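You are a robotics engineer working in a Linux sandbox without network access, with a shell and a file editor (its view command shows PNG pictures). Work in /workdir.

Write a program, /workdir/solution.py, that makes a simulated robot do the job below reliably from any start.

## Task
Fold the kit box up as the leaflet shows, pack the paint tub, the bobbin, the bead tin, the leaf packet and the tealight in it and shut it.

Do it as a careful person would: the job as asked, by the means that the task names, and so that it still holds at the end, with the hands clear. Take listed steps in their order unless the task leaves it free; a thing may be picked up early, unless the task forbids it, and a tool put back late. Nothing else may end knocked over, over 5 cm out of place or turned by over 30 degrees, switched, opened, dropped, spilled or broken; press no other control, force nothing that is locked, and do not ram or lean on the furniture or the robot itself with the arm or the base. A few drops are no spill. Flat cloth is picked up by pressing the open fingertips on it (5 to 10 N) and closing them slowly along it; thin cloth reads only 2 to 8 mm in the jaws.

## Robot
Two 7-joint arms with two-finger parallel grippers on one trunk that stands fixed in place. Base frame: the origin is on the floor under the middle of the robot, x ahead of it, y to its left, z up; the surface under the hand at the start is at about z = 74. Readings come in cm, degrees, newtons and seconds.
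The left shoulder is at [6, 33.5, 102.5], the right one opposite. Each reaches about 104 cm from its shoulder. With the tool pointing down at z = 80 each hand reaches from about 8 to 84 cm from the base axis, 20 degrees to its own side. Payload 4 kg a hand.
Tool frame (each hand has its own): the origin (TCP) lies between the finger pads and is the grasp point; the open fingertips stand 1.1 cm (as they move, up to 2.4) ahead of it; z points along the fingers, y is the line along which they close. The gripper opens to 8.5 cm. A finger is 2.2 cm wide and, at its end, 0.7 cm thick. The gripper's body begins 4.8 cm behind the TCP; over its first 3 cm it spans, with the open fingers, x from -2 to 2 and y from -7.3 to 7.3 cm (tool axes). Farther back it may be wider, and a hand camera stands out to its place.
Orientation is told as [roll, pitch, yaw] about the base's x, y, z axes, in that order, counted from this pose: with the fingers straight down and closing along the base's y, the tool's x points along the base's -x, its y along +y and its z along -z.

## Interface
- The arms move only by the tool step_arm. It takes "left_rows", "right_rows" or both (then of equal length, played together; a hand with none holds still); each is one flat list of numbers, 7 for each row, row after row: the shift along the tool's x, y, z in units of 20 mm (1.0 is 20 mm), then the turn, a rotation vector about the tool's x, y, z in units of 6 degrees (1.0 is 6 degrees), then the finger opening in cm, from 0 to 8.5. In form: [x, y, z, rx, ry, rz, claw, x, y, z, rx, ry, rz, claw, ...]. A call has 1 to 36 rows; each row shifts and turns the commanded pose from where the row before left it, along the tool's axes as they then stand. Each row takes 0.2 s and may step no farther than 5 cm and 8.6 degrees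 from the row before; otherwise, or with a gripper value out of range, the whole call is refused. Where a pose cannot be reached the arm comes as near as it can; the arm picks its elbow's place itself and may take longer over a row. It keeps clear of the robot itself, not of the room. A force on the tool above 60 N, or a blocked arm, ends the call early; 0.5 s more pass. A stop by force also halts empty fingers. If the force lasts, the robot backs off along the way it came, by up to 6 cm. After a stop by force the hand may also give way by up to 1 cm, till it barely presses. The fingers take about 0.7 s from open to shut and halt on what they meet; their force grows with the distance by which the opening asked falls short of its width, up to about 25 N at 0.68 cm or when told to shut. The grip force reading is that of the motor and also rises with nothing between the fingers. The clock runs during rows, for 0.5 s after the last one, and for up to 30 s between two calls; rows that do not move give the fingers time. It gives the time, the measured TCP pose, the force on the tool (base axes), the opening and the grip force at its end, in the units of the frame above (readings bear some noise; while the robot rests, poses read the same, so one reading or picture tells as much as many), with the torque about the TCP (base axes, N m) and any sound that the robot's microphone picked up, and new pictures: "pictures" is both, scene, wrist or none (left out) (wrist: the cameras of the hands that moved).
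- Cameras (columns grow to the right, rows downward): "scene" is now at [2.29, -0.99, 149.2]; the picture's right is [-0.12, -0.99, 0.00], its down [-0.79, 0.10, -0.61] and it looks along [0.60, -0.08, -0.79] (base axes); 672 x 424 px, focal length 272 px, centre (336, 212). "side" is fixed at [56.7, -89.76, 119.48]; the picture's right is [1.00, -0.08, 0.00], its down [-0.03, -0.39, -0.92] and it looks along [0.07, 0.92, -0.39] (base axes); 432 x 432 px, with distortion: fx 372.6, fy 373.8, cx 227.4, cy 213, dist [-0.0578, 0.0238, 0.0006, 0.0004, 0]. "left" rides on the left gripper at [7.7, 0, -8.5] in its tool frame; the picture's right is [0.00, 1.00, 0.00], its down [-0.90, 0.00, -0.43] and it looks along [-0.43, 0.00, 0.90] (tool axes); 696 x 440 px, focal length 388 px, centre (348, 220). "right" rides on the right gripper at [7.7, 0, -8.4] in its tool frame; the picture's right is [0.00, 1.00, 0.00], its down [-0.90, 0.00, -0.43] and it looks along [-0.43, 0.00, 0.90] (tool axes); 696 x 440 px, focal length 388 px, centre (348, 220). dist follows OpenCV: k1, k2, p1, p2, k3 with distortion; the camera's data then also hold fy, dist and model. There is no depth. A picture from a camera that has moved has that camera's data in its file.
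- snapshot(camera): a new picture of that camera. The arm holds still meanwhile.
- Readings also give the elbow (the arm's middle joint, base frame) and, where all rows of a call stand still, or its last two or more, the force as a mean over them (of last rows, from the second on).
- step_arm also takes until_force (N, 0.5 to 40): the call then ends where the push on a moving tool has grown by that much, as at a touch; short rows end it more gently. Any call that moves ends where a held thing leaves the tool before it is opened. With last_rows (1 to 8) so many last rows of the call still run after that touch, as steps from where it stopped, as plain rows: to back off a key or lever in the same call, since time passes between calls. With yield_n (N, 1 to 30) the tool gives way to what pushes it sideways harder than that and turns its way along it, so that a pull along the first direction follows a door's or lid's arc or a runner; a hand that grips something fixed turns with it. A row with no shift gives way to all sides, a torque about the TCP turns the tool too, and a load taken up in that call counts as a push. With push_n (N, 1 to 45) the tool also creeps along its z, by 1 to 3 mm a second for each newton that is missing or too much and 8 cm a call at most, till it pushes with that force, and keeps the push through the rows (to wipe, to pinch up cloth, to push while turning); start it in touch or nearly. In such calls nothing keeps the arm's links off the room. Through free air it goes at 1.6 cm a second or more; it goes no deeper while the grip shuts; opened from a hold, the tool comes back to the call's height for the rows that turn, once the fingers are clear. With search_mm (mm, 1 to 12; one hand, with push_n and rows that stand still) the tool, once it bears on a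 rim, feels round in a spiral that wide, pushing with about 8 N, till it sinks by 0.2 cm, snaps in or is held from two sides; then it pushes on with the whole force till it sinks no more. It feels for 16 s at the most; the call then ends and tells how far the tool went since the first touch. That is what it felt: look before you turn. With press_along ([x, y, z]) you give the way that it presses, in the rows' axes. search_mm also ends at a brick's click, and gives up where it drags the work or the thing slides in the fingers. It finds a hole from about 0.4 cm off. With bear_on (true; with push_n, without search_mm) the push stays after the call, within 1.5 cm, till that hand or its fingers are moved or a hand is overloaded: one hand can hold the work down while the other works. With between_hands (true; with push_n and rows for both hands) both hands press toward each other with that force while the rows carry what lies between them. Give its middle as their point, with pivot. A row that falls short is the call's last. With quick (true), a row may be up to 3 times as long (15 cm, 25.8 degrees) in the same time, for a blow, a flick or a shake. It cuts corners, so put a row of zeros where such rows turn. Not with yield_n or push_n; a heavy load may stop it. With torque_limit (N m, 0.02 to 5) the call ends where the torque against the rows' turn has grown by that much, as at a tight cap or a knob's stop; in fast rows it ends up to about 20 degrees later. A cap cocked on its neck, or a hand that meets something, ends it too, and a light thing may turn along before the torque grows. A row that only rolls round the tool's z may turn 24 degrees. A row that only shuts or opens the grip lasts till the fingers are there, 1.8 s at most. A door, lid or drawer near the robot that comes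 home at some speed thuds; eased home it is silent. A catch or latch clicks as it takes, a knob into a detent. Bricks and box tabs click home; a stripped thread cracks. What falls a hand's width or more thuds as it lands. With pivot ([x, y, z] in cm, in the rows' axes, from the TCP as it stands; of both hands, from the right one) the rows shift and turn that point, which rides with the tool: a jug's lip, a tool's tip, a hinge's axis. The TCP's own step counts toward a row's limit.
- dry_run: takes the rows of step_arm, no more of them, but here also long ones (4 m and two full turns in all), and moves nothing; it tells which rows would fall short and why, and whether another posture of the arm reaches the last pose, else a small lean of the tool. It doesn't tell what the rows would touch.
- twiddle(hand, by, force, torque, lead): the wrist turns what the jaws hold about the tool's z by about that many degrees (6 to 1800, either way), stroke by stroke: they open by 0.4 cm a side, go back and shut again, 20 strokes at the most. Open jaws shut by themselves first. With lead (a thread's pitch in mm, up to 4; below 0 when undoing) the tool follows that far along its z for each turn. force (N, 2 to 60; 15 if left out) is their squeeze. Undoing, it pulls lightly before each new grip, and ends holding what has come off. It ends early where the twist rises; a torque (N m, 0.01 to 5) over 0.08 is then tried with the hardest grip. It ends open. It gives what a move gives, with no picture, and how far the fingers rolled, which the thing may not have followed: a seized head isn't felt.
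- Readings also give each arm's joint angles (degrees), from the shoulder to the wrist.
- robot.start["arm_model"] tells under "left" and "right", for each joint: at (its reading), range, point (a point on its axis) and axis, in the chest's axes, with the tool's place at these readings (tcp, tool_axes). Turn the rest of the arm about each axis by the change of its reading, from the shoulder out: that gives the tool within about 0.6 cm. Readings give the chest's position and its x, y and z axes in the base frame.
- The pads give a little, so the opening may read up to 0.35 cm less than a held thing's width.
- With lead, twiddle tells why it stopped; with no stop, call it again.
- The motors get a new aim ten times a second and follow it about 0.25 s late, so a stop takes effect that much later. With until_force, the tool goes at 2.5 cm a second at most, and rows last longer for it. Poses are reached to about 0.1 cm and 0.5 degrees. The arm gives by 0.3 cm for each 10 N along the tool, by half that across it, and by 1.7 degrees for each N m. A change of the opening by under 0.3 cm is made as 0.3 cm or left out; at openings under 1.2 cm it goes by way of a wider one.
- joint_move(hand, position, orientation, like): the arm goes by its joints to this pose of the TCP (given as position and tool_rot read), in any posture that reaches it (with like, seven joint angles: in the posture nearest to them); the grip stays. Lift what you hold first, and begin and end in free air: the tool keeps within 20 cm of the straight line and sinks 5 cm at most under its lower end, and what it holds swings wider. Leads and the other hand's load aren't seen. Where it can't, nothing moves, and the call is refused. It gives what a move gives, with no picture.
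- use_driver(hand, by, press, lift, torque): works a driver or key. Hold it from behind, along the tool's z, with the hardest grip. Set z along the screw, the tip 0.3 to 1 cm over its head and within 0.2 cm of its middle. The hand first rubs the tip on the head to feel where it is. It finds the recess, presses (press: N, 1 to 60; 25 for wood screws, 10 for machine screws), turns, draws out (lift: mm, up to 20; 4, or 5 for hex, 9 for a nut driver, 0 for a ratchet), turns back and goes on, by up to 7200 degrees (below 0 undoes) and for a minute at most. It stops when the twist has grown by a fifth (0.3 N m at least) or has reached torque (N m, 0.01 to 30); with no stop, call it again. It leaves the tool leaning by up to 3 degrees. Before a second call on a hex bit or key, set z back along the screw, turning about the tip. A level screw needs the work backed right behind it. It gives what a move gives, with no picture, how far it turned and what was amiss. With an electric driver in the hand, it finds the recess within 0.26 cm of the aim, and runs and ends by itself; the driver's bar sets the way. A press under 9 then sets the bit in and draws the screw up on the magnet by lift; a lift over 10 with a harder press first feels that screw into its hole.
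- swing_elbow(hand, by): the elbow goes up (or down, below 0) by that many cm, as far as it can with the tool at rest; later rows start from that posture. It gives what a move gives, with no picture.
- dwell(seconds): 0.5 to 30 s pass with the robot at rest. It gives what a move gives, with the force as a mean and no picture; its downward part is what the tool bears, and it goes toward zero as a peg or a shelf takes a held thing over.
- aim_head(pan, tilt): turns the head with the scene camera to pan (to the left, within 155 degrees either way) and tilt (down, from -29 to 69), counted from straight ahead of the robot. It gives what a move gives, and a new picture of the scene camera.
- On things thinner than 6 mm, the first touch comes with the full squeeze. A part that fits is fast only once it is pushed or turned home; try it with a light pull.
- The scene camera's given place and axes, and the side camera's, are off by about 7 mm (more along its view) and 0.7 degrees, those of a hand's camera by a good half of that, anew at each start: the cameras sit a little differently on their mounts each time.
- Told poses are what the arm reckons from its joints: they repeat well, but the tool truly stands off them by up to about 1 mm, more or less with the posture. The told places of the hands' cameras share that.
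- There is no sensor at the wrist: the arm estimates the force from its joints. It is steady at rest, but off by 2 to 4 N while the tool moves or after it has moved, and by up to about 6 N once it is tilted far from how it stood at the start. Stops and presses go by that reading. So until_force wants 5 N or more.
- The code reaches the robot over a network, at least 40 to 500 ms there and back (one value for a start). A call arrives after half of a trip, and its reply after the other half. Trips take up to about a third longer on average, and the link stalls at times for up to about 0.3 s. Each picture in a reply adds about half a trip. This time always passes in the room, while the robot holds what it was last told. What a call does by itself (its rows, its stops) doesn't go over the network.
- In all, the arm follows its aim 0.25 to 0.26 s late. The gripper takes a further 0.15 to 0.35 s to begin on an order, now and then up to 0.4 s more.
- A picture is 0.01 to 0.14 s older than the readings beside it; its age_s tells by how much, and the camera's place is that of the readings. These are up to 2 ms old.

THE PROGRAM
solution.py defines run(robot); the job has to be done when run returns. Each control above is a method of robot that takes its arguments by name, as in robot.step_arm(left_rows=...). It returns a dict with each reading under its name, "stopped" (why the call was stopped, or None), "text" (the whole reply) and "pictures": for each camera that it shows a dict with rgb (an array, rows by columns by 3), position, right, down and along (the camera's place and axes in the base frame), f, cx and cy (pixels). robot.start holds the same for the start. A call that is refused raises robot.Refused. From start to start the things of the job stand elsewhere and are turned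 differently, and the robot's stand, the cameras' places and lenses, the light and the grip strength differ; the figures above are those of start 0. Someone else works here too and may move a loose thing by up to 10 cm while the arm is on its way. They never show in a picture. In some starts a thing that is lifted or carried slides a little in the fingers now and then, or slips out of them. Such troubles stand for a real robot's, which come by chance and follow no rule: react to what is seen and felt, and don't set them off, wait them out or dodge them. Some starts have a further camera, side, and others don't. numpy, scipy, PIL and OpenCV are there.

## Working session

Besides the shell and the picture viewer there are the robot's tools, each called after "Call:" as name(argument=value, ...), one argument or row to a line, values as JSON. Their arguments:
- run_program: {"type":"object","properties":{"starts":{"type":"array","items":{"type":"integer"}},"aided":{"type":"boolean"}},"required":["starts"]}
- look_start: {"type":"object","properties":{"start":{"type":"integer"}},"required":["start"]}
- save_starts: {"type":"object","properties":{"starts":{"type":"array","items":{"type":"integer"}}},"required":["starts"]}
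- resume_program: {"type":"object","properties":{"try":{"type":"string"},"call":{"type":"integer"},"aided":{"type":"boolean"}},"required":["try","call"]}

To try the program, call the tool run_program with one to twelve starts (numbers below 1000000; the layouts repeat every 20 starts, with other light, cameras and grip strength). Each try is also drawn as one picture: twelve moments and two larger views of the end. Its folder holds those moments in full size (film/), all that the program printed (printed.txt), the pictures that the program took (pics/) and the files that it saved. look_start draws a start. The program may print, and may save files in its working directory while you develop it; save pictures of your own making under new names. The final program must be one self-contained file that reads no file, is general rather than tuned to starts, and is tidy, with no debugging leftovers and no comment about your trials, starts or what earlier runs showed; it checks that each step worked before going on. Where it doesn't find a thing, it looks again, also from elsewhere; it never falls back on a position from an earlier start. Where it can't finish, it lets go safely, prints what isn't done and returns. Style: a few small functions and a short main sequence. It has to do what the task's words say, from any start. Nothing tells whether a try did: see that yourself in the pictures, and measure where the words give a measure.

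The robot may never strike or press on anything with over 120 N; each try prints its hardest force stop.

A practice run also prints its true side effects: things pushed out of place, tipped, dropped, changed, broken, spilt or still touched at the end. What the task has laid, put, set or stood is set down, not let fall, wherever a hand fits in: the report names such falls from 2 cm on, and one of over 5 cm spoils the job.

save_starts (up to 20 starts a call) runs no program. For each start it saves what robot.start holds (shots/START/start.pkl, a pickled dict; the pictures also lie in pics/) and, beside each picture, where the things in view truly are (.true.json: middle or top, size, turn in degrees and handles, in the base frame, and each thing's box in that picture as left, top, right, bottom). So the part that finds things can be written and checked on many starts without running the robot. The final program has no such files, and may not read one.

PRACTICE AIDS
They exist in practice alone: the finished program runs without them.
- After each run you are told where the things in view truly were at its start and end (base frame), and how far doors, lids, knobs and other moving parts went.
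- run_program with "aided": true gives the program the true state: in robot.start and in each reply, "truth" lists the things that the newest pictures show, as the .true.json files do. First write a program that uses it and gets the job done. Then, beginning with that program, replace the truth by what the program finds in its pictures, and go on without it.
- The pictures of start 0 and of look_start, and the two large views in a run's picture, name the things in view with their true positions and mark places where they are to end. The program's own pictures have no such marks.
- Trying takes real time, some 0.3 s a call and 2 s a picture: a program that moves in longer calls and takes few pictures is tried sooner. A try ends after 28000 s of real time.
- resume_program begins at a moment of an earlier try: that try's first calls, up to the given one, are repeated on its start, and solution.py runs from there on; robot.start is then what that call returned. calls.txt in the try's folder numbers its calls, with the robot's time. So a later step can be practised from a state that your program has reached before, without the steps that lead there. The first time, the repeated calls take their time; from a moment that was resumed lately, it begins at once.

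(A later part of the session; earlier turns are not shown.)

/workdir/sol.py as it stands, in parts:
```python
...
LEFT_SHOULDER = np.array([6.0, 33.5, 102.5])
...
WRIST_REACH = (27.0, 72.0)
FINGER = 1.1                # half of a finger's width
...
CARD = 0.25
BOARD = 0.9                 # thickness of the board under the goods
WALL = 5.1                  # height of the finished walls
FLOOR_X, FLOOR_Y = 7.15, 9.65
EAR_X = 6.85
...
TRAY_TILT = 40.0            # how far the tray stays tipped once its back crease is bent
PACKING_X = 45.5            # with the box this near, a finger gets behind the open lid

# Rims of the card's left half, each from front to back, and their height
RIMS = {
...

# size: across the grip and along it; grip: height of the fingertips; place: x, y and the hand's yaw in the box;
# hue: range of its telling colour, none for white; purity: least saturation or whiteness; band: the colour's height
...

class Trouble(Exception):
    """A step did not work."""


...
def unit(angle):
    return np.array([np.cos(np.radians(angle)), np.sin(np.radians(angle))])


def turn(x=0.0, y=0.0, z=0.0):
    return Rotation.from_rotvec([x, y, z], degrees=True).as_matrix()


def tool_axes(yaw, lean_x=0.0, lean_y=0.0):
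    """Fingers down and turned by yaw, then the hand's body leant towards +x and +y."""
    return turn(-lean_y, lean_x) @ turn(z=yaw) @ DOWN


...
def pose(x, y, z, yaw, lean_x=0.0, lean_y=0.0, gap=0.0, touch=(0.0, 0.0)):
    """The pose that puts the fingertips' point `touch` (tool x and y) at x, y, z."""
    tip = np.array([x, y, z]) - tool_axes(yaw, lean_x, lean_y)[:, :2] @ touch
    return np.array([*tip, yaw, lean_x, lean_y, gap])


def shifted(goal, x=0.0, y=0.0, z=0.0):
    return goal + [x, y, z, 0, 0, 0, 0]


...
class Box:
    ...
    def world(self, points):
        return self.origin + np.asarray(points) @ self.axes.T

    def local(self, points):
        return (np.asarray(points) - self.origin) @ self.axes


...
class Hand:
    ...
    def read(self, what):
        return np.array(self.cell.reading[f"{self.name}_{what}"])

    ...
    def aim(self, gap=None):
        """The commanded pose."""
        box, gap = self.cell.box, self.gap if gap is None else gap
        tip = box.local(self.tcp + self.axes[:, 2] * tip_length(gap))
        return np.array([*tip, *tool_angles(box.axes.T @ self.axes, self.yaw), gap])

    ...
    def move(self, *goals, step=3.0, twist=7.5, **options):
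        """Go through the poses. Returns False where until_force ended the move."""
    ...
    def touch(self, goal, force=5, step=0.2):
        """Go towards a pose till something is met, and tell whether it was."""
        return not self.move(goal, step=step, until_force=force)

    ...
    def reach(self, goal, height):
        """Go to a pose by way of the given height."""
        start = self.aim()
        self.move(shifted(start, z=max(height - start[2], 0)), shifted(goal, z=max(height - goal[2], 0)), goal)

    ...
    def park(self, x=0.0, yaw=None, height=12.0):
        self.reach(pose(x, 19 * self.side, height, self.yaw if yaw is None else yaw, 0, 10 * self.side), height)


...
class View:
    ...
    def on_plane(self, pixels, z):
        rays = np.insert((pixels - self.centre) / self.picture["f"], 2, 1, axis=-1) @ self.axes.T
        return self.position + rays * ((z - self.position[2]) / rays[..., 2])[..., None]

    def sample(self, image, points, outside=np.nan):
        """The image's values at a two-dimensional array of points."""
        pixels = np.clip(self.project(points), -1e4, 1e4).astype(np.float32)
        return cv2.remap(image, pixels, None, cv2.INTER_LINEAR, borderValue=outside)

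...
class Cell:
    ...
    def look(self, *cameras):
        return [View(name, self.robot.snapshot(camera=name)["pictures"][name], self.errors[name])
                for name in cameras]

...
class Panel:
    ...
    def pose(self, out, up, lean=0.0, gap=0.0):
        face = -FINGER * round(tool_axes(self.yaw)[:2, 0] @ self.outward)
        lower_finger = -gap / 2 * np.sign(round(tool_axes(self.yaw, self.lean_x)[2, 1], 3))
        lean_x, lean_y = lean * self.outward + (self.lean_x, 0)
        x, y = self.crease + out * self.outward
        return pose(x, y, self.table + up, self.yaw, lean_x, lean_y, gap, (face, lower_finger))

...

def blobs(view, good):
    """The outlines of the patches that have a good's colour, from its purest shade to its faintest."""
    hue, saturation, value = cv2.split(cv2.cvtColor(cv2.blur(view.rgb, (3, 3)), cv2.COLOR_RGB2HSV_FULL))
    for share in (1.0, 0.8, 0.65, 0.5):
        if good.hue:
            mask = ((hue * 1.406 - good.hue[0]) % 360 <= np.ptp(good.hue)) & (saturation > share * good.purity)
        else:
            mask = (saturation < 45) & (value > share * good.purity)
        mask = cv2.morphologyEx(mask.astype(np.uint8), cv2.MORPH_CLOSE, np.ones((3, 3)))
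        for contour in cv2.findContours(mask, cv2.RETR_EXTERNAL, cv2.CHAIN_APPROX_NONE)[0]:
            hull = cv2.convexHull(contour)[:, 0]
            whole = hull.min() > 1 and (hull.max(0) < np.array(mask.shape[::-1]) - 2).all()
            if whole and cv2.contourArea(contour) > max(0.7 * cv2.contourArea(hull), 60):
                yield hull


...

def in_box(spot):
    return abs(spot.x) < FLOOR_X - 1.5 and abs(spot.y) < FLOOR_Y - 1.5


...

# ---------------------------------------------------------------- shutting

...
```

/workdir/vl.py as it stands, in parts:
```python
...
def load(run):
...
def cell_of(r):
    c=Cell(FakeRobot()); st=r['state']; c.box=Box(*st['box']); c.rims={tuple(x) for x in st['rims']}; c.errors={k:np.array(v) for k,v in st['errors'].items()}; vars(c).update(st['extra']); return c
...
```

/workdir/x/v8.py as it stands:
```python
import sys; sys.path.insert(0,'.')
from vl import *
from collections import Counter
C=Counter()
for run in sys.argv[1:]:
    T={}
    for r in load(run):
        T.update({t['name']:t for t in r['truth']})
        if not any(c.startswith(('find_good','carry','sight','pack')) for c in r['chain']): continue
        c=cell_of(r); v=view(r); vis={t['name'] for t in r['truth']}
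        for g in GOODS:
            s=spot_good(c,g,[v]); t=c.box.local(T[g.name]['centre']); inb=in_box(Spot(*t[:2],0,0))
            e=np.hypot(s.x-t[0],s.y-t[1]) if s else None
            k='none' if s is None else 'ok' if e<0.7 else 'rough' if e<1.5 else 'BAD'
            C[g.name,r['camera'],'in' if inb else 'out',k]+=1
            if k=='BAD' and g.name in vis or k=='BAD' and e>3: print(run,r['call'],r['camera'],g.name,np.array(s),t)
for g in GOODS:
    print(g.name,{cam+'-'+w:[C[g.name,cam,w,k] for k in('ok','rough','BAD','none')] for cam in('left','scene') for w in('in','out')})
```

View /workdir/v/a.png

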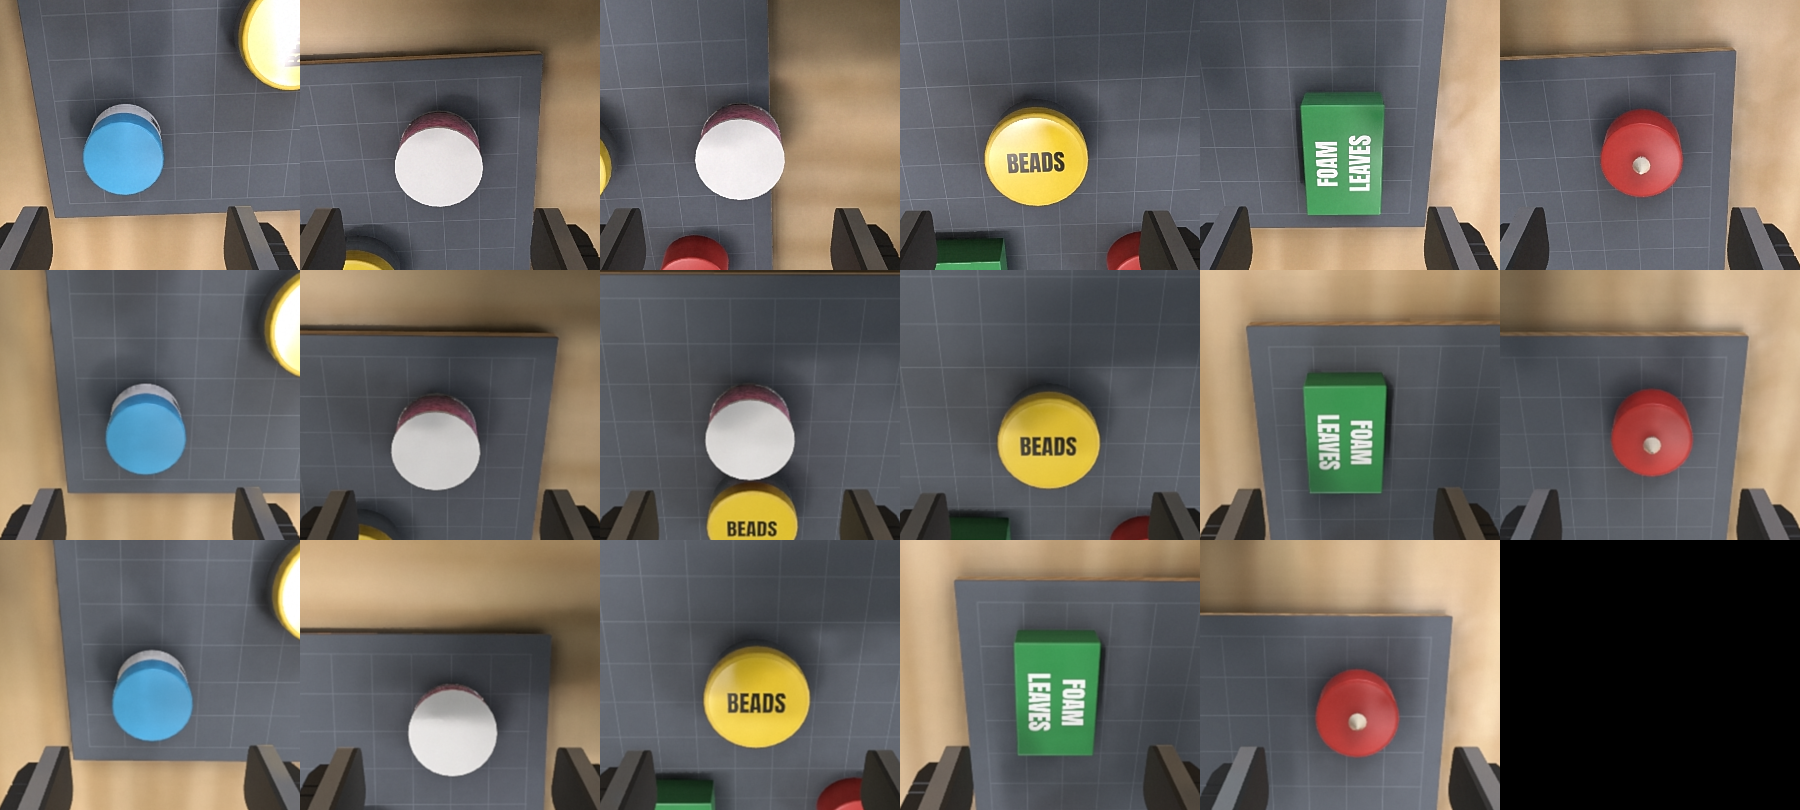

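```bash
cd /workdir && R="76.22 76.23 76.35 76.36 76.37 76.38 72.1 72.4 72.7 72.8"; time python3 x/v8.py $R; cp sol.py sol_v4.py; python3 - <<'E'
s=open('sol.py').read()
a=s.index('# size: across the grip and along it'); b=s.index('class Trouble')
s=s[:a]+'''# size: across the grip and along it; place: x, y and the hand's yaw in the box; colour: range of hues, none for
# white, and least saturation or whiteness; band: from where to where up its side it has that colour
Good = namedtuple("Good", "name size height frail place colour band lying", defaults=[False])
GOODS = [
    Good("paint tub", (3.6, 3.6), 3.0, False, (-1.3, 6.2, 90), ((195, 220), 130), (2.2, 3.0)),
    Good("bobbin", (4.0, 4.0), 2.4, False, (3.3, -2.7, 180), (None, 180), (2.3, 2.4)),
    Good("bead tin", (4.6, 4.6), 2.2, False, (3.0, 3.7, 180), ((41, 65), 150), (1.5, 2.2)),
    Good("leaf packet", (3.6, 5.6), 2.0, True, (-1.9, 0.0, 180), ((105, 165), 80), (0.0, 2.0)),
    Good("tealight", (3.8, 3.8), 3.0, True, (-0.7, -6.1, 90), ((348, 372), 130), (0.0, 1.9)),
]
THREAD = {"colour": ((312, 346), 90), "band": (0.15, 2.25)}     # what shows of the bobbin on its side
Spot = namedtuple("Spot", "x y z yaw width height")


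'''+s[b:]
a=s.index('def blobs(view, good):'); b=s.index('def in_box(spot):')
s=s[:a]+'''def blobs(view, hues, purity):
    """The outlines of the patches that have a colour, from its purest shade to its faintest."""
    hue, saturation, value = cv2.split(cv2.cvtColor(cv2.blur(view.rgb, (3, 3)), cv2.COLOR_RGB2HSV_FULL))
    for share in (1.0, 0.8, 0.65, 0.5):
        if hues:
            mask = ((hue * 1.406 - hues[0]) % 360 <= np.ptp(hues)) & (saturation > share * purity)
        else:
            mask = (saturation < 45) & (value > share * purity)
        mask = cv2.morphologyEx(mask.astype(np.uint8), cv2.MORPH_CLOSE, np.ones((3, 3)))
        for contour in cv2.findContours(mask, cv2.RETR_EXTERNAL, cv2.CHAIN_APPROX_NONE)[0]:
            hull = cv2.convexHull(contour)[:, 0]
            whole = hull.min() > 1 and (hull.max(0) < np.array(mask.shape[::-1]) - 2).all()
            if whole and cv2.contourArea(contour) > max(0.6 * cv2.contourArea(hull), 60):
                yield hull


def ground_under(cell, view, x, y):
    """The height of what a good stands on: the box's floor, the wooden table or the grey board."""
    if in_box(x, y):
        return CARD
    ring = np.array([[(x, y, BOARD) + 3.3 * np.append(unit(angle), 0) for angle in range(0, 360, 10)]])
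    return 0.0 if np.nanmedian(view.sample(view.teal, cell.box.world(ring))) < 0.2 else BOARD


def coloured_part(good):
    """Points round the part of a good that has its colour. It lies at the origin, to be gripped along y."""
    outline = unit(np.arange(0, 360, 15)).T
    if np.ptp(good.size):
        outline = np.sign(outline.round(3))
    x, y, z = np.array([(*point * good.size[::-1] / 2, z) for point in outline for z in good.band]).T
    return np.column_stack([x, z - z.mean(), y - y.min()] if good.lying else [x, y, z])


def match(cell, view, good, hull, ground):
    """The spot at which a good would best fill a patch's outline, and by how much it would miss."""
    shape, ways = coloured_part(good), unit(np.arange(0, 360, 15))
    level, eye = ground + shape[:, 2].mean(), cell.box.local(view.position)
    outline = cell.box.local(view.on_plane(hull, cell.box.table + level))[:, :2]
    middle, matches = (outline.min(0) + outline.max(0)) / 2, []
    for yaw in range(0, 180, 2) if good.lying or np.ptp(good.size) else [0]:
        rays = shape @ turn(z=yaw).T + (*middle, ground) - eye
        shadow = eye[:2] + rays[:, :2] * (level - eye[2]) / rays[:, 2:]
        gaps = (outline @ ways).max(0) - (shadow @ ways).max(0)
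        shift = 2 * (ways * gaps).mean(1)
        sizes = (good.height, good.size[0]) if good.lying else (good.size[0], good.height)
        matches.append((np.sqrt(((gaps - shift @ ways) ** 2).mean()), Spot(*middle + shift, ground, yaw, *sizes)))
    return min(matches)


def spot_good(cell, good, views):
    """Where a good is according to the first view that shows it, or None."""
    for view in views:
        found = []
        for hull in blobs(view, *good.colour):
            x, y, _ = cell.box.local(view.on_plane(hull.mean(0), cell.box.table + 2.5))
            if -22 < x < 36 and -30 < y < 55:
                found.append(match(cell, view, good, hull, ground_under(cell, view, x, y)))
        if found and min(found)[0] < MISFIT:
            return min(found)[1]
    return None

MISFIT = 0.3
def on_its_side(good):
    return good._replace(lying=True, **THREAD if good.name == "bobbin" else {})


def find_good(cell, good):
    """Look for a good from where the hand is, and then from other places."""
    for lookout in (None, (-4, 28), (-4, 5), (10, 38), (-12, 18)):
        if lookout:
            cell.left.reach(pose(*lookout, 22, 0, 0, 15), 11)
        spot = spot_good(cell, good, cell.look("left", "scene"))
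        if spot:
            return spot
    raise Trouble(f"the {good.name} is not to be seen")


'''+s[b:]
s=s.replace('''def in_box(spot):
    return abs(spot.x) < FLOOR_X - 1.5 and abs(spot.y) < FLOOR_Y - 1.5''','''def in_box(x, y):
    return abs(x) < FLOOR_X - 1.0 and abs(y) < FLOOR_Y - 1.0''')
open('sol.py','w').write(s)
E
cat > x/v11.py <<'E'
import sys,pickle; sys.path.insert(0,'.')
from vl import *
rows=[]
for run in sys.argv[1:]:
    T={}
    for r in load(run):
        T.update({t['name']:t for t in r['truth']})
        if not any(c.startswith(('find_good','carry','sight','pack')) for c in r['chain']): continue
        c=cell_of(r); v=view(r); vis={t['name'] for t in r['truth']}
        for g0 in GOODS:
            t=c.box.local(T[g0.name]['centre'])
            for g in (g0,on_its_side(g0)):
                found=[]
                for hull in blobs(v,*g.colour):
                    x, y, _ = c.box.local(v.on_plane(hull.mean(0), c.box.table + 2.5))
                    if -22 < x < 36 and -30 < y < 55: found.append(match(c, v, g, hull, ground_under(c, v, x, y)))
                if found:
                    m,s=min(found); rows.append(dict(run=run,call=r['call'],cam=r['camera'],near='carry' in r['chain'][0],name=g.name,lying=g.lying,tilt=T[g.name].get('tilt',0),vis=g.name in vis,inb=in_box(*t[:2]),m=m,s=tuple(s),t=t,e=np.hypot(s.x-t[0],s.y-t[1]),tyaw=T[g.name].get('yaw')-c.box.yaw))
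pickle.dump(rows,open('v/rows.pkl','wb'))
E
time python3 x/v11.py $R 76.26
cat > x/v12.py <<'E'
import pickle,numpy as np
R=pickle.load(open('v/rows.pkl','rb'))
bins=[0,.1,.15,.2,.25,.3,.4,.5,.7]
for name in dict.fromkeys(r['name'] for r in R):
  for lying in (False,True):
    for cam in ('left','scene'):
        Q=[r for r in R if r['name']==name and r['lying']==lying and r['cam']==cam]
        h=lambda f: ' '.join(f'{n:3d}' for n in np.histogram([r['m'] for r in Q if f(r)],bins)[0])
        print(f'{name:11s}','lie' if lying else 'up ',f'{cam:5s}','ok',h(lambda r:r['e']<.6),'| rough',h(lambda r:.6<=r['e']<1.5),'| BAD',h(lambda r:r['e']>=1.5))
E
python3 x/v12.py
```

```text
76.22 285 scene bobbin [ 5.13 24.09  0.9   5.91] [10.5  24.68  2.09]
76.22 287 scene bobbin [ 5.12 24.07  0.9   5.91] [10.5  24.68  2.09]
76.22 291 scene bobbin [ 5.13 24.11  0.9   8.55] [10.5  24.68  2.09]
76.22 293 scene bobbin [ 5.06 24.53  0.9  96.64] [10.5  24.68  2.09]
76.22 337 scene paint tub [ 10.52  34.78   0.9  175.03] [-1.32  6.29  1.79]
76.22 337 scene bobbin [10.6  24.69  0.9  74.29] [ 3.38 -2.62  1.49]
76.22 337 scene bead tin [ 3.01 29.72  0.9  74.29] [2.98 3.68 1.39]
76.35 309 scene paint tub [ 14.98  35.26   0.9  171.73] [-1.24  6.16  1.74]
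76.35 330 left leaf packet [ -0.16  33.32   0.9  175.2 ] [-0.15 35.09  1.84]
76.38 294 left bobbin [  6.84  22.23   0.9  178.87] [15.78 24.53  2.09]
72.4 285 scene bobbin [23.16 23.85  0.9  27.33] [13.59 25.26  2.07]
72.4 351 scene paint tub [ 13.51  35.34   0.9  175.46] [-1.24  6.18  1.77]
72.4 351 scene bobbin [ 13.77  25.41   0.9  164.92] [ 3.15 -2.83  1.47]
72.4 351 scene bead tin [  6.12  30.29   0.9  174.83] [2.76 3.67 1.37]
72.4 351 scene leaf packet [-1.15 35.42  0.9  91.51] [-1.95 -0.02  1.27]
72.7 345 scene paint tub [9.58 1.56 0.9  9.18] [-1.2   6.18  1.77]
72.8 314 scene paint tub [ 15.62  34.89   0.9  170.76] [-1.27  6.22  1.8 ]
72.8 314 scene bobbin [15.85 24.82  0.9  70.25] [ 3.17 -2.66  1.5 ]
paint tub {'left-in': [82, 0, 0, 67], 'left-out': [18, 5, 0, 25], 'scene-in': [94, 0, 5, 6], 'scene-out': [21, 5, 0, 12]}
bobbin {'left-in': [85, 0, 0, 34], 'left-out': [21, 0, 1, 56], 'scene-in': [82, 0, 3, 3], 'scene-out': [33, 0, 5, 17]}
bead tin {'left-in': [63, 0, 0, 29], 'left-out': [66, 0, 0, 39], 'scene-in': [70, 0, 2, 0], 'scene-out': [65, 0, 0, 6]}
leaf packet {'left-in': [47, 0, 0, 19], 'left-out': [31, 7, 1, 92], 'scene-in': [0, 6, 1, 49], 'scene-out': [70, 0, 0, 17]}
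tealight {'left-in': [40, 0, 0, 0], 'left-out': [51, 1, 0, 105], 'scene-in': [40, 0, 0, 0], 'scene-out': [100, 0, 0, 3]}
paint tub   up  left  ok  76  19  14   4   6  11   4   0 | rough   4   0   0   0   0   5   4   2 | BAD   0   0   0   0   0   0   0   0
paint tub   up  scene ok  19  32  34  40   2   4   3   1 | rough   0   0   0   0   0   3   0   1 | BAD   1   3   0   0   0   1   0   0
paint tub   lie left  ok   7   4   0  17   3   6  28  71 | rough   1   4   0   0   2   1   1   2 | BAD   0   0   0   0   0   0   0   0
paint tub   lie scene ok   2   7   5   0   1  19  28   1 | rough   1   2  10   4   2  16  30   8 | BAD   1   2   1   1   0   0   0   0
bobbin      up  left  ok 108   1   0   0   0   2   0   0 | rough   0   0   0   0   0   0   5   2 | BAD   0   0   0   0   1   0   8  16
bobbin      up  scene ok  89  23   3   7   1   0   0   0 | rough   0   0   0   0   0   0   0   0 | BAD   2   1   2   4   3   1   0   1
bobbin      lie left  ok   0   0   0   0   1   1   1   1 | rough   0   0   0   0   0   0   0   0 | BAD   0   0   0   0   0   0   0   0
bobbin      lie scene ok   0   0   0   0   0   0   0   0 | rough   0   0   0   0   0   0   0   0 | BAD   0   0   0   0   0   0   0   0
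bead tin    up  left  ok 136   1   3   2   2   6   2   0 | rough   0   0   0   0   0   0   3   2 | BAD   0   0   0   0   0   0   0   0
bead tin    up  scene ok  90  50   4   2   0   0   0   0 | rough   0   0   0   0   0   0   0   2 | BAD   2   0   0   0   0   0   0   0
bead tin    lie left  ok   3   0   0   0   9   8  45  37 | rough   9   2  11   3   4   7  12   1 | BAD   0   0   0   0   0   0   0   0
bead tin    lie scene ok   0   3  57  35  33  10   1   0 | rough   0   0   5   3   1   0   0   0 | BAD   0   0   0   0   2   0   0   0
leaf packet up  left  ok  77   7   6   1   1   1   2   1 | rough   0   0   0   0   0   0   0   2 | BAD   0   0   0   0   0   0   0   0
leaf packet up  scene ok  31  57   2   5   0   0   1   1 | rough   0   0   0   0   4  43   3   1 | BAD   1   0   0   0   0   0   5   0
leaf packet lie left  ok   0   1  14   3  10  30  14   0 | rough   0   4   3   1   1   2   9   3 | BAD   0   0   0   0   0   0   0   0
leaf packet lie scene ok   0   6  53  31   1  11  14   0 | rough   0   3   1   0   0  11  17   5 | BAD   0   0   1   0   0   0   0   0
tealight    up  left  ok  99  12   1   3   1   2   0   0 | rough   0   0   0   0   0   0   2   0 | BAD   0   0   0   0   0   0   0   0
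tealight    up  scene ok 146   6   0   0   0   0   0   0 | rough   0   0   0   0   0   0   0   0 | BAD   0   0   0   0   0   0   0   0
tealight    lie left  ok   0   0  23  49  16   0   0   0 | rough   0   0  10  13   2   4   0   0 | BAD   0   0   0   0   3   0   0   0
tealight    lie scene ok   1  85  55   0   0   0   0   0 | rough   0   3   8   0   0   0   0   0 | BAD   0   0   0   0   0   0   0   0
real	0m29.359s
user	0m29.470s
sys	0m1.864s

real	1m20.052s
user	1m21.327s
sys	0m3.226s
```

```bash
cd /workdir && python3 - <<'E'
s=open('sol.py').read()
a=s.index('# size: across the grip and along it'); b=s.index('class Trouble')
s=s[:a]+'''# size: across the grip and along it; place: x, y and the hand's yaw in the box; hues and least saturation of
# its telling colour; white: whether white counts as that colour; band: from where to where up its side it has it
Good = namedtuple("Good", "name size height frail place hues purity white band")
GOODS = [
    Good("paint tub", (3.6, 3.6), 3.0, False, (-1.3, 6.2, 90), (195, 220), 130, False, (2.2, 3.0)),
    Good("bobbin", (4.0, 4.0), 2.4, False, (3.3, -2.7, 180), (312, 346), 90, True, (0.0, 2.4)),
    Good("bead tin", (4.6, 4.6), 2.2, False, (3.0, 3.7, 180), (41, 65), 150, False, (1.5, 2.2)),
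    Good("leaf packet", (3.6, 5.6), 2.0, True, (-1.9, 0.0, 180), (105, 165), 80, False, (0.0, 2.0)),
    Good("tealight", (3.8, 3.8), 3.0, True, (-0.7, -6.1, 90), (348, 372), 130, False, (0.0, 1.9)),
]
Spot = namedtuple("Spot", "x y z yaw width height")     # a round good on its end has no yaw


'''+s[b:]
a=s.index('def blobs(view, hues'); b=s.index('def find_good(cell')
s=s[:a]+'''def blobs(view, good):
    """The outlines of the patches that have a good's colour, from its purest shade to its faintest."""
    hue, saturation, value = cv2.split(cv2.cvtColor(cv2.blur(view.rgb, (3, 3)), cv2.COLOR_RGB2HSV_FULL))
    for share in (1.0, 0.8, 0.65, 0.5):
        mask = ((hue * 1.406 - good.hues[0]) % 360 <= np.ptp(good.hues)) & (saturation > share * good.purity)
        if good.white:
            mask |= (saturation < 45) & (value > share * 180)
        mask = cv2.morphologyEx(mask.astype(np.uint8), cv2.MORPH_CLOSE, np.ones((3, 3)))
        for contour in cv2.findContours(mask, cv2.RETR_EXTERNAL, cv2.CHAIN_APPROX_NONE)[0]:
            hull = cv2.convexHull(contour)[:, 0]
            whole = hull.min() > 1 and (hull.max(0) < np.array(mask.shape[::-1]) - 2).all()
            if whole and cv2.contourArea(contour) > max(0.5 * cv2.contourArea(hull), 60):
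                yield hull


def ground_under(cell, view, x, y):
    """The height of what a good stands on: the box's floor, the wooden table or the grey board."""
    if in_box(x, y):
        return CARD
    ring = np.array([[(x, y, BOARD) + 3.3 * np.append(unit(angle), 0) for angle in range(0, 360, 10)]])
    return 0.0 if np.nanmedian(view.sample(view.teal, cell.box.world(ring))) < 0.2 else BOARD


def coloured_part(good):
    """Points round the coloured part of an upright good, from its middle, and the way its surface faces at each."""
    ring = np.insert(unit(np.arange(0, 360, 15)).T, 2, 0, axis=1)
    outline = (np.sign(ring.round(3)) if np.ptp(good.size) else ring) * (*good.size[::-1], 0) / 2
    low, high = (outline + (0, 0, z - good.height / 2) for z in good.band)
    up = np.tile((0, 0, 1), (len(ring), 1))
    return np.concatenate([low, high, high, low]), np.concatenate([ring, ring, up, -up * (good.band[0] == 0)])


def match(cell, view, good, hull, ground, roll):
    """By how much a good that is rolled over so far misses a patch's outline, and where it does so least."""
    width, height = (good.height, good.size[0]) if roll == 90 else (good.size[0], good.height)
    yaws = np.arange(0, 360, 3) if roll == 90 or np.ptp(good.size) else [None]
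    turns = np.array([turn(z=yaw or 0) @ turn(x=roll) for yaw in yaws])
    points, normals = (part @ turns.transpose(0, 2, 1) for part in coloured_part(good))
    eye, level, ways = cell.box.local(view.position), ground + height / 2, unit(np.arange(0, 360, 15))
    outline = cell.box.local(view.on_plane(hull, cell.box.table + level))[:, :2]
    middle = np.tile((outline.min(0) + outline.max(0)) / 2, (len(yaws), 1))
    for _ in range(3):
        rays = points + np.insert(middle, 2, level, axis=1)[:, None] - eye
        shadows = eye[:2] + rays[..., :2] * (level - eye[2]) / rays[..., 2:]
        facing = (rays * normals).sum(-1, keepdims=True) < 0
        gaps = (outline @ ways).max(0) - np.where(facing, shadows @ ways, -99).max(1)
        middle += gaps @ np.linalg.pinv(ways)
    misses = np.sqrt((gaps ** 2).mean(1))
    return misses.min(), Spot(*middle[misses.argmin()], ground, yaws[misses.argmin()], width, height)


def spot_good(cell, good, views):
    """Where a good stands or lies according to the first view that shows it, or None."""
    for view in views:
        least, best = 0.28, None
        for hull in blobs(view, good):
            x, y, _ = cell.box.local(view.on_plane(hull.mean(0), cell.box.table + 2.5))
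            for roll, doubt in ((0, 0), (90, 0.07), (180, 0.12)) if -22 < x < 36 and -30 < y < 55 else ():
                miss, spot = match(cell, view, good, hull, ground_under(cell, view, x, y), roll)
                if miss + doubt < least:
                    least, best = miss + doubt, spot
        if best:
            return best
    return None


'''+s[b:]
open('sol.py','w').write(s)
E
cat > x/v11.py <<'E'
import sys,pickle; sys.path.insert(0,'.')
from vl import *
rows=[]
for run in sys.argv[1:]:
    T={}
    for r in load(run):
        T.update({t['name']:t for t in r['truth']})
        if not any(c.startswith(('find_good','carry','sight','pack')) for c in r['chain']): continue
        c=cell_of(r); v=view(r); vis={t['name'] for t in r['truth']}
        for g in GOODS:
            t=c.box.local(T[g.name]['centre']); B=[]
            for hull in blobs(v,g):
                x, y, _ = c.box.local(v.on_plane(hull.mean(0), c.box.table + 2.5))
                if -22 < x < 36 and -30 < y < 55: B.append((hull,ground_under(c, v, x, y)))
            if B:
                f={roll:min((match(c,v,g,h,z,roll) for h,z in B),key=lambda q:q[0]) for roll in (0,90,180)}
                rows.append(dict(run=run,call=r['call'],cam=r['camera'],near='carry' in r['chain'][0],name=g.name,tilt=T[g.name].get('tilt',0),vis=g.name in vis,inb=in_box(*t[:2]),f={k:(m,tuple(s)) for k,(m,s) in f.items()},t=t,tyaw=T[g.name].get('yaw')-c.box.yaw))
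pickle.dump(rows,open('v/rows.pkl','wb'))
E
cat > x/v12.py <<'E'
import pickle,sys,numpy as np
R=pickle.load(open('v/rows.pkl','rb'))
bins=[0,.1,.15,.2,.25,.28,.35,.45]; D={0:0,90:.07,180:.12}
for r in R:
    r['m'],r['roll']=min((m+D[k],k) for k,(m,s) in r['f'].items()); r['s']=r['f'][r['roll']][1]; r['e']=np.hypot(*(r['s'][:2]-r['t'][:2]))
    r['right']=(r['roll']==90)==(60<r['tilt']<120)
for name in dict.fromkeys(r['name'] for r in R):
    for cam in ('left','scene'):
        Q=[r for r in R if r['name']==name and r['cam']==cam]
        h=lambda f: ' '.join(f'{n:3d}' for n in np.histogram([r['m'] for r in Q if f(r)],bins)[0])
        print(f'{name:11s}',f'{cam:5s}','ok',h(lambda r:r['e']<.6 and r['right']),'| stance',h(lambda r:r['e']<.6 and not r['right']),'| rough',h(lambda r:.6<=r['e']<1.5),'| BAD',h(lambda r:r['e']>=1.5))
for r in R:
    if r['m']<.28 and (r['e']>=1.2 or r['near'] and not r['inb'] and (r['e']>.4 or not r['right'])) or r['tilt']>20: print(r['run'],r['call'],r['cam'],r['name'],r['tilt'],r['roll'],np.round([m for m,s in r['f'].values()],2),np.round(r['s'][:3],1),r['s'][3],r['t'].round(1),round(r['tyaw']))
E
R="76.22 76.23 76.35 76.36 76.37 76.38 72.1 72.4 72.7 72.8"; time python3 x/v11.py $R 76.26; python3 x/v12.py
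```

```text
paint tub   left  ok  73  20  12   7   2   7   9 | stance   0   0   0   0   0   0   1 | rough   4   0   0   0   0   5   0 | BAD   0   0   1   0   0   5   1
paint tub   scene ok  15  31  32  46   1   3   3 | stance   0   0   0   0   0   0   1 | rough   0   0   0   2   0   3   0 | BAD   1   3   0   0   0   1   0
bobbin      left  ok  68  16  23   2   1   1   2 | stance   0   0   0   1   0   0   0 | rough   0   0   0   0   0   1   0 | BAD   0   0   0   0   1   0   3
bobbin      scene ok   0   5  11   6   1  11   8 | stance   0   0   0   2   0  11  15 | rough   0   2   5   3   4  11   2 | BAD   0   0   3   1   0   6   2
bead tin    left  ok 136   1   3   1   2   3   4 | stance   0   0   0   0   0   0   0 | rough   0   0   0   0   0   0   1 | BAD   0   0   0   0   0   0   0
bead tin    scene ok  90  50   4   2   0   0   0 | stance   0   0   0   0   0   2   0 | rough   0   0   0   0   0   0   0 | BAD   2   0   0   0   0   0   0
leaf packet left  ok  77   6   7   2   0   0   2 | stance   0   0   0   0   0   0   0 | rough   0   0   0   0   0   0   0 | BAD   0   0   0   0   0   0   0
leaf packet scene ok  30  58   2   5   0   0   0 | stance   0   0   0   0   0   0   0 | rough   0   0   0   0   1  31  19 | BAD   1   0   0   0   0   0   5
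tealight    left  ok 100  11   1   3   1   0   0 | stance   0   0   0   0   0   0   0 | rough   0   0   0   0   0   2   2 | BAD   0   0   0   0   0   0   0
tealight    scene ok 146   6   0   0   0   0   0 | stance   0   0   0   0   0   0   0 | rough   0   0   0   0   0   0   0 | BAD   0   0   0   0   0   0   0
76.22 337 scene paint tub 0 0 [0.07 0.16 0.38] [10.5 34.7  0.9] None [-1.3  6.3  1.8] -90
76.22 337 scene bobbin 0 0 [0.19 0.19 0.19] [10.7 24.7  0.9] None [ 3.4 -2.6  1.5] -90
76.22 337 scene bead tin 0 0 [0.06 0.25 0.72] [ 3.1 29.7  0.9] None [3.  3.7 1.4] -90
76.35 309 scene paint tub 0 0 [0.1  0.11 0.36] [15.1 35.1  0.9] None [-1.2  6.2  1.7] -89
76.36 311 left bobbin 0 0 [0.09 0.19 0.09] [10.2 25.   0.9] None [10.2 25.4  2.1] -90
76.36 357 scene bobbin 0 0 [0.25 0.28 0.25] [31.  -4.3  0.9] None [ 3.4 -2.6  1.5] -97
72.4 299 left bobbin 0 90 [0.31 0.21 0.31] [ 2.5 21.2  0.9] 246 [13.6 25.3  2.1] -90
72.4 351 scene paint tub 0 0 [0.12 0.12 0.39] [13.5 35.3  0.9] None [-1.2  6.2  1.8] -90
72.4 351 scene bead tin 0 0 [0.07 0.27 0.76] [ 6.1 30.3  0.9] None [2.8 3.7 1.4] -90
72.4 351 scene leaf packet 0 0 [0.08 0.19 0.08] [-1.2 35.4  0.9] 87 [-1.9 -0.   1.3] 0
72.8 314 scene paint tub 0 0 [0.13 0.1  0.31] [15.5 34.8  0.9] None [-1.3  6.2  1.8] -90
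72.8 314 scene bobbin 0 0 [0.19 0.15 0.19] [16.3 24.9  0.9] None [ 3.2 -2.7  1.5] -90
72.8 318 left paint tub 0 90 [0.17 0.09 0.55] [-0.8  4.4  0.2] 189 [-1.3  6.2  1.8] -90
76.26 319 left bobbin 90 90 [0.36 0.25 0.36] [ 5.  11.9  0. ] 87 [ 4.9 12.   2. ] -90
76.26 320 scene bobbin 90 0 [2.12 2.1  2.12] [16.2  2.1  0.9] None [ 4.9 12.   2. ] -90
76.26 322 left bobbin 90 90 [0.22 0.13 0.22] [ 4.9 11.9  0. ] 90 [ 4.9 12.   2. ] -90
76.26 323 scene bobbin 90 90 [4.84 4.76 4.84] [26.7 38.8  0.9] 291 [ 4.9 12.   2. ] -90
76.26 325 left bobbin 90 0 [0.24 0.18 0.24] [ 5.3 12.2  0. ] None [ 4.9 12.   2. ] -90
76.26 326 scene bobbin 90 90 [0.25 0.13 0.25] [13.4 -6.   0.9] 12 [ 4.9 12.   2. ] -90
76.26 328 left bobbin 90 90 [0.33 0.14 0.33] [ 4.9 11.8  0. ] 273 [ 4.9 12.   2. ] -90
76.26 329 scene bobbin 90 90 [0.55 0.41 0.55] [ 5.2 11.8  0. ] 153 [ 4.9 12.   2. ] -90
76.26 331 left bobbin 90 90 [0.9  0.69 0.9 ] [-19.  13.   0.] 90 [ 4.9 12.   2. ] -90
76.26 332 scene bobbin 90 0 [2.54 2.49 2.54] [22.8 18.7  0.9] None [ 4.9 12.   2. ] -90
real	2m2.584s
user	1m58.962s
sys	0m2.857s
```

```bash
cd /workdir && python3 - <<'E'
s=open('sol.py').read()
a=s.index('# size: across the grip and along it'); b=s.index('class Trouble')
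s=s[:a]+'''# A telling colour: its range of hues (none for white), its least saturation (or whiteness), from where to where
# up the good's side it reaches, and how far the good may be rolled over for it to show
Paint = namedtuple("Paint", "hues purity band rolls", defaults=[(0, 90, 180)])
# size: across the grip and along it; place: x, y and the hand's yaw in the box
Good = namedtuple("Good", "name size height frail place paints")
GOODS = [
    Good("paint tub", (3.6, 3.6), 3.0, False, (-1.3, 6.2, 90), (Paint((195, 220), 130, (2.2, 3.0)),)),
    Good("bobbin", (4.0, 4.0), 2.4, False, (3.3, -2.7, 180),
         (Paint(None, 180, (2.3, 2.4), (0,)), Paint((312, 346), 90, (0.15, 2.25), (90,)))),
    Good("bead tin", (4.6, 4.6), 2.2, False, (3.0, 3.7, 180), (Paint((41, 65), 150, (1.5, 2.2)),)),
    Good("leaf packet", (3.6, 5.6), 2.0, True, (-1.9, 0.0, 180), (Paint((105, 165), 80, (0.0, 2.0)),)),
    Good("tealight", (3.8, 3.8), 3.0, True, (-0.7, -6.1, 90), (Paint((348, 372), 130, (0.0, 1.9)),)),
]
# Where and how a good may rest; a round one on its end has no yaw
Spot = namedtuple("Spot", "doubt x y z yaw width height")


'''+s[b:]
a=s.index('def blobs(view, good'); b=s.index('# ---------------------------------------------------------------- shutting')
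s=s[:a]+'''def blobs(view, paint):
    """The outlines of the patches that have a colour, from its purest shade to its faintest."""
    hue, saturation, value = cv2.split(cv2.cvtColor(cv2.blur(view.rgb, (3, 3)), cv2.COLOR_RGB2HSV_FULL))
    for share in (1.0, 0.8, 0.65, 0.5):
        if paint.hues:
            mask = ((hue * 1.406 - paint.hues[0]) % 360 <= np.ptp(paint.hues)) & (saturation > share * paint.purity)
        else:
            mask = (saturation < 45) & (value > share * paint.purity)
        mask = cv2.morphologyEx(mask.astype(np.uint8), cv2.MORPH_CLOSE, np.ones((3, 3)))
        for contour in cv2.findContours(mask, cv2.RETR_EXTERNAL, cv2.CHAIN_APPROX_NONE)[0]:
            hull = cv2.convexHull(contour)[:, 0]
            whole = hull.min() > 1 and (hull.max(0) < np.array(mask.shape[::-1]) - 2).all()
            if whole and cv2.contourArea(contour) > max(0.5 * cv2.contourArea(hull), 60):
                yield hull


def in_box(x, y):
    return abs(x) < FLOOR_X - 1 and abs(y) < FLOOR_Y - 1


def ground_under(cell, view, x, y):
    """The height of what a good rests on: the box's floor, the wooden table or the grey board."""
    if in_box(x, y):
        return CARD
    ring = np.array([[(x, y, BOARD) + 3.3 * np.append(unit(angle), 0) for angle in range(0, 360, 10)]])
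    return 0.0 if np.nanmedian(view.sample(view.teal, cell.box.world(ring))) < 0.2 else BOARD


def painted_part(good, band):
    """Points round a band of an upright good, from its middle, and the way that its surface faces at each."""
    ring = np.insert(unit(np.arange(0, 360, 15)).T, 2, 0, axis=1)
    outline = (np.sign(ring.round(3)) if np.ptp(good.size) else ring) * (*good.size[::-1], 0) / 2
    low, high = (outline + (0, 0, z - good.height / 2) for z in band)
    up = np.tile((0, 0, 1), (len(ring), 1))
    return np.concatenate([low, high, high, low]), np.concatenate([ring, ring, up, -up * (band[0] == 0)])


def match(cell, view, hull, good, band, roll, ground):
    """The spot at which a good, rolled over so far, best fills a patch's outline."""
    width, height = (good.height, good.size[0]) if roll == 90 else (good.size[0], good.height)
    yaws = range(0, 360, 3) if roll == 90 or np.ptp(good.size) else [None]
    turns = np.array([(turn(z=yaw or 0) @ turn(x=roll)).T for yaw in yaws])
    points, normals = (part @ turns for part in painted_part(good, band))
    eye, level, ways = cell.box.local(view.position), ground + height / 2, unit(np.arange(0, 360, 15))
    outline = cell.box.local(view.on_plane(hull, cell.box.table + level))[:, :2]
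    middles = np.tile(outline.mean(0), (len(yaws), 1))
    for _ in range(3):
        rays = points + np.insert(middles, 2, level, axis=1)[:, None] - eye
        shadows = eye[:2] + rays[..., :2] * (level - eye[2]) / rays[..., 2:]
        facing = (rays * normals).sum(-1, keepdims=True) < 0
        gaps = (outline @ ways).max(0) - np.where(facing, shadows @ ways, -99).max(1)
        middles += gaps @ np.linalg.pinv(ways)
    doubts = np.sqrt((gaps ** 2).mean(1)) + roll / 1300
    return Spot(doubts.min(), *middles[doubts.argmin()], ground, yaws[doubts.argmin()], width, height)


def sightings(cell, good, view):
    """Every spot at which a view may show a good."""
    for paint in good.paints:
        for hull in blobs(view, paint):
            x, y, _ = cell.box.local(view.on_plane(hull.mean(0), cell.box.table + 2.5))
            for roll in paint.rolls if -22 < x < 36 and -30 < y < 55 else ():
                spot = match(cell, view, hull, good, paint.band, roll, ground_under(cell, view, x, y))
                if spot.doubt < 0.6:
                    yield spot


def find_good(cell, good):
    """Look for a good from where the hand is, then from other places, and at last with the head camera."""
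    found = []
    for lookout in (None, (0, 28), (0, 5), (12, 38), (-12, 18), (14, 14)):
        if lookout:
            cell.left.reach(pose(*lookout, 22, 0, 0, 15, gap=8), 11)
        found += sightings(cell, good, *cell.look("left"))
        if found and min(found).doubt < 0.25:
            return min(found)
    found += sightings(cell, good, *cell.look("scene"))
    if not found:
        raise Trouble(f"the {good.name} is not to be seen")
    return min(found)


def in_place(good, spot):
    return np.hypot(spot.x - good.place[0], spot.y - good.place[1]) < 1.5


def finger_room(good, spots, yaw):
    """How far the open fingers beside a good would stay from the tray's walls and from the other goods."""
    spot = spots[good]
    points = np.array([(spot.x, spot.y) + along * unit(yaw) + side * (spot.width / 2 + out) * unit(yaw + 90)
                       for along in (-FINGER, 0, FINGER) for side in (-1, 1) for out in (0.5, 1.2, 1.9)])
    gaps = [abs((abs(points) - (EAR_X, FLOOR_Y)).max(1)).min() - 0.4]
    for other in set(spots) - {good}:
        offsets, way, half = points - spots[other][1:3], unit(spots[other].yaw or 0), 0.7 * np.ptp(other.size)
        offsets -= np.outer(np.clip(offsets @ way, -half, half), way)
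        gaps.append(np.linalg.norm(offsets, axis=1).min() - other.size[0] / 2)
    return min(gaps)


def choose_grip(cell, good, spots, liked_yaw):
    """A yaw that leaves the fingers room, and the least lean with which the hand gets to the good and its place."""
    def reached(x, y, yaw, lean):
        wrists = [cell.box.world([x, y, z] - 33.4 * tool_axes(yaw, *(lean * unit(yaw)))[:, 2]) for z in (1, 9)]
        return all(WRIST_REACH[0] < np.linalg.norm(wrist - LEFT_SHOULDER) < WRIST_REACH[1] for wrist in wrists)

    spot = spots[good]
    yaws = range(0, 271, 15) if spot.yaw is None else [(spot.yaw + 20) % 180 - 20 + half for half in (0, 180)]
    grips = [(yaw, lean) for lean in (0, 8, 16, 24, 32) for yaw in sorted(yaws, key=lambda yaw: abs(yaw - liked_yaw))
             if reached(spot.x, spot.y, yaw, lean) and reached(*good.place, lean)]
    if not grips:
        raise Trouble(f"the {good.name} is out of reach")
    return max(grips, key=lambda grip: min(finger_room(good, spots, grip[0]), 0.6))


def holding(x, y, ground, yaw, lean, gap):
    return pose(x, y, ground + 0.35 + FINGER * unit(lean)[1], yaw, *(lean * unit(yaw)), gap=gap)


def clasp(hand, width, frail):
    """Close on a good till it is felt. A millimetre too far already dents a frail one, so feel the way there."""
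    for squeeze in [0.09] * 5 + list(np.arange(0.1, 0.55, 0.03)) if frail else [0.3]:
        hand.grip(width - squeeze)
        if hand.read("finger_force") > 0.8:
            return True
        hand.grip(width + 0.5)
    return False


def pick(cell, good, spots, liked_yaw, least_room):
    """Look at a good from close above and grip it. Gives the hand's yaw and lean, or None."""
    hand, far = cell.left, spots[good]
    yaw, lean = choose_grip(cell, good, spots, liked_yaw)
    hand.reach(holding(far.x, far.y, CARRY_Z + 1.4, yaw, lean, 6.5), 10)
    seen = [spot for spot in sightings(cell, good, *cell.look("left")) if np.hypot(spot.x - far.x, spot.y - far.y) < 2]
    if not seen:
        return None
    near = spots[good] = min(seen)
    yaw, lean = choose_grip(cell, good, spots, yaw)
    if in_place(good, near) or finger_room(good, spots, yaw) < least_room:
        return None
    at = partial(holding, near.x, near.y, yaw=yaw, lean=lean, gap=near.width + 2.2)
    hand.move(at(CARRY_Z), at(near.z + near.height + 0.4))
    if hand.touch(at(near.z + 0.4), force=7, step=0.5) or not clasp(hand, near.width, good.frail):
        return None
    return yaw, lean


def carry(hand, good, spot, yaw, lean):
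    """Take the gripped good to its place in the box, unless it is lost on the way."""
    x, y, place_yaw = good.place
    for goal in ((spot.x, spot.y, CARRY_Z, yaw), (x, min(spot.y, 17), CARRY_Z, place_yaw), (x, y, CARRY_Z, place_yaw)):
        hand.move(holding(*goal, lean, hand.gap), step=2)
        if hand.read("finger_force") < 0.5 and not good.frail:
            return
    hand.touch(holding(x, y, CARD, place_yaw, lean, hand.gap), force=6, step=0.5)
    hand.grip(spot.width + 0.6)


def pack_goods(cell):
    """Pack the goods, and go on till a look at all of them finds each in its place."""
    hand = cell.left
    cell.right.park(8, -180, 16)
    for least_room in (0, -0.3, -1):
        spots = {good: find_good(cell, good) for good in GOODS}
        if all(in_place(*item) for item in spots.items()):
            return
        for good, extra_turn in product(GOODS, (0, 0, 60, -60)):
            if not in_place(good, spots[good]):
                grip = pick(cell, good, spots, good.place[2] + extra_turn, least_room)
                if grip:
                    carry(hand, good, spots[good], *grip)
                hand.move(shifted(hand.aim(), z=max(11 - hand.aim()[2], 0)), step=1.5)
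                spots[good] = find_good(cell, good)
        hand.reach(pose(1, 0, 15, 0, 0, 10, gap=8), 11)
    for good, spot in spots.items():
        if not in_box(spot.x, spot.y):
            raise Trouble(f"the {good.name} could not be packed")


'''+s[b:]
s=s.replace("PACKING_X = 45.5            # with the box this near, a finger gets behind the open lid\n","PACKING_X = 45.5            # with the box this near, a finger gets behind the open lid\nCARRY_Z = WALL + 1.3        # how high the goods are carried\n")
open('sol.py','w').write(s)
E
cat > x/v11.py <<'E'
import sys,pickle; sys.path.insert(0,'.')
from vl import *
from collections import Counter
C=Counter(); bins=[.1,.15,.2,.25,.35,.6]; E={}
for run in sys.argv[1:]:
    T={}
    for r in load(run):
        T.update({t['name']:t for t in r['truth']})
        if r['camera']!='left' or not any(c.startswith(('find_good','carry','sight','pack','pick')) for c in r['chain']): continue
        c=cell_of(r); v=view(r); near=r['chain'][0].startswith(('carry','pick'))
        for g in GOODS:
            t=c.box.local(T[g.name]['centre']); S=list(sightings(c,g,v)); tilt=T[g.name].get('tilt',0)
            if not S: continue
            s=min(S); e=np.hypot(s.x-t[0],s.y-t[1]); right=(s.height!=g.height)==(60<tilt<120)
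            k='BAD' if e>1.5 else 'rough' if e>.6 else 'ok' if right else 'stance'
            C[g.name,k,np.searchsorted(bins,s.doubt)]+=1
            tip=c.box.local(v.position)
            if near and np.hypot(*(tip[:2]-t[:2]))<9 and not in_box(*t[:2]) and s.doubt<.25: E.setdefault(g.name,[]).append(e)
            if s.doubt<.25 and k!='ok' or tilt>20: print(run,r['call'],g.name,tilt,np.round(s[:4],2),s[4:],t.round(1),T[g.name]['yaw'])
for g in GOODS: print(f'{g.name:11s}',*[k+' '+' '.join(f'{C[g.name,k,i]:3d}' for i in range(6))+' |' for k in('ok','stance','rough','BAD')],np.round(np.percentile(E.get(g.name,[0]),[50,90,100]),2))
E
R="76.22 76.23 76.35 76.36 76.37 76.38 72.1 72.4 72.7 72.8 72.11 72.13 72.14 72.19"; time python3 x/v11.py $R 76.26; python3 rc.py | tail -5
```

```text
76.35 289 paint tub 0 [ 0.07 14.42 34.93  0.9 ] (None, 3.6, 3.0) [14.8 35.4  2.3] -90.0
76.35 291 paint tub 0 [ 0.07 14.42 34.93  0.9 ] (None, 3.6, 3.0) [14.8 35.4  2.3] -90.0
76.35 293 paint tub 0 [ 0.08 14.41 34.92  0.9 ] (None, 3.6, 3.0) [14.8 35.4  2.3] -90.0
76.35 295 paint tub 0 [ 0.07 14.41 34.92  0.9 ] (None, 3.6, 3.0) [14.8 35.4  2.3] -90.0
72.8 318 paint tub 0 [ 0.16 -0.84  4.4   0.25] (189, 3.0, 3.6) [-1.3  6.2  1.8] -90.0
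72.11 284 paint tub 0 [ 0.1   9.86 33.99  0.9 ] (None, 3.6, 3.0) [10.3 34.6  2.4] -90.0
72.13 319 paint tub 0 [ 0.18 -0.93  4.64  0.25] (189, 3.0, 3.6) [-1.4  6.4  1.8] -88.0
76.26 319 bobbin 90 [ 0.35  4.89 11.71  0.  ] (90, 2.4, 4.0) [ 4.9 12.   2. ] -90.0
76.26 322 bobbin 90 [ 0.33  4.84 11.93  0.  ] (81, 2.4, 4.0) [ 4.9 12.   2. ] -90.0
76.26 325 bobbin 90 [ 0.36  4.89 11.9   0.  ] (99, 2.4, 4.0) [ 4.9 12.   2. ] -90.0
76.26 328 bobbin 90 [ 0.38  4.89 11.76  0.  ] (90, 2.4, 4.0) [ 4.9 12.   2. ] -90.0
paint tub   ok  98  28  17  10  10  16 | stance   0   0   0   0   0   1 | rough   4   1   0   0   5   0 | BAD   0   0   2   0   5   1 | [0.13 0.16 0.16]
bobbin      ok 145   2   1   0   3   3 | stance   0   0   0   0   0   0 | rough   0   0   0   0   0  10 | BAD   0   0   0   0   1  33 | [0.07 0.18 0.49]
bead tin    ok 171   1   3   1   7   9 | stance   0   0   0   0   0   0 | rough   0   0   0   0   0   6 | BAD   0   0   0   0   0   0 | [0.1  0.19 0.28]
leaf packet ok  85   9  13   2   5   5 | stance   0   0   0   0   0   0 | rough   0   0   0   0   0   2 | BAD   0   0   0   0   0   0 | [0.11 0.18 0.21]
tealight    ok 120  12   3   4   1   0 | stance   0   0   0   0   0   0 | rough   0   0   0   0   2   2 | BAD   0   0   0   0   0   0 | [0.05 0.16 0.2 ]
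0 
real	1m13.080s
user	1m11.702s
sys	0m2.379s
Traceback (most recent call last):
  File "/workdir/rc.py", line 56, in <module>
    if c not in seen: seen.add(c); print(i,end=' '); check(*c,T['bead tin']['centre'][:2])
                                                     ~~~~~^^^^^^^^^^^^^^^^^^^^^^^^^^^^^^^^
  File "/workdir/rc.py", line 46, in check
    try: st(cell)
         ~~^^^^^^
  File "/workdir/sol.py", line 942, in pack_goods
    spots = {good: find_good(cell, good) for good in GOODS}
                   ~~~~~~~~~^^^^^^^^^^^^
  File "/workdir/sol.py", line 852, in find_good
    found += sightings(cell, good, *cell.look("left"))
             ~~~~~~~~~^^^^^^^^^^^^^^^^^^^^^^^^^^^^^^^^
TypeError: sightings() missing 1 required positional argument: 'view'
```

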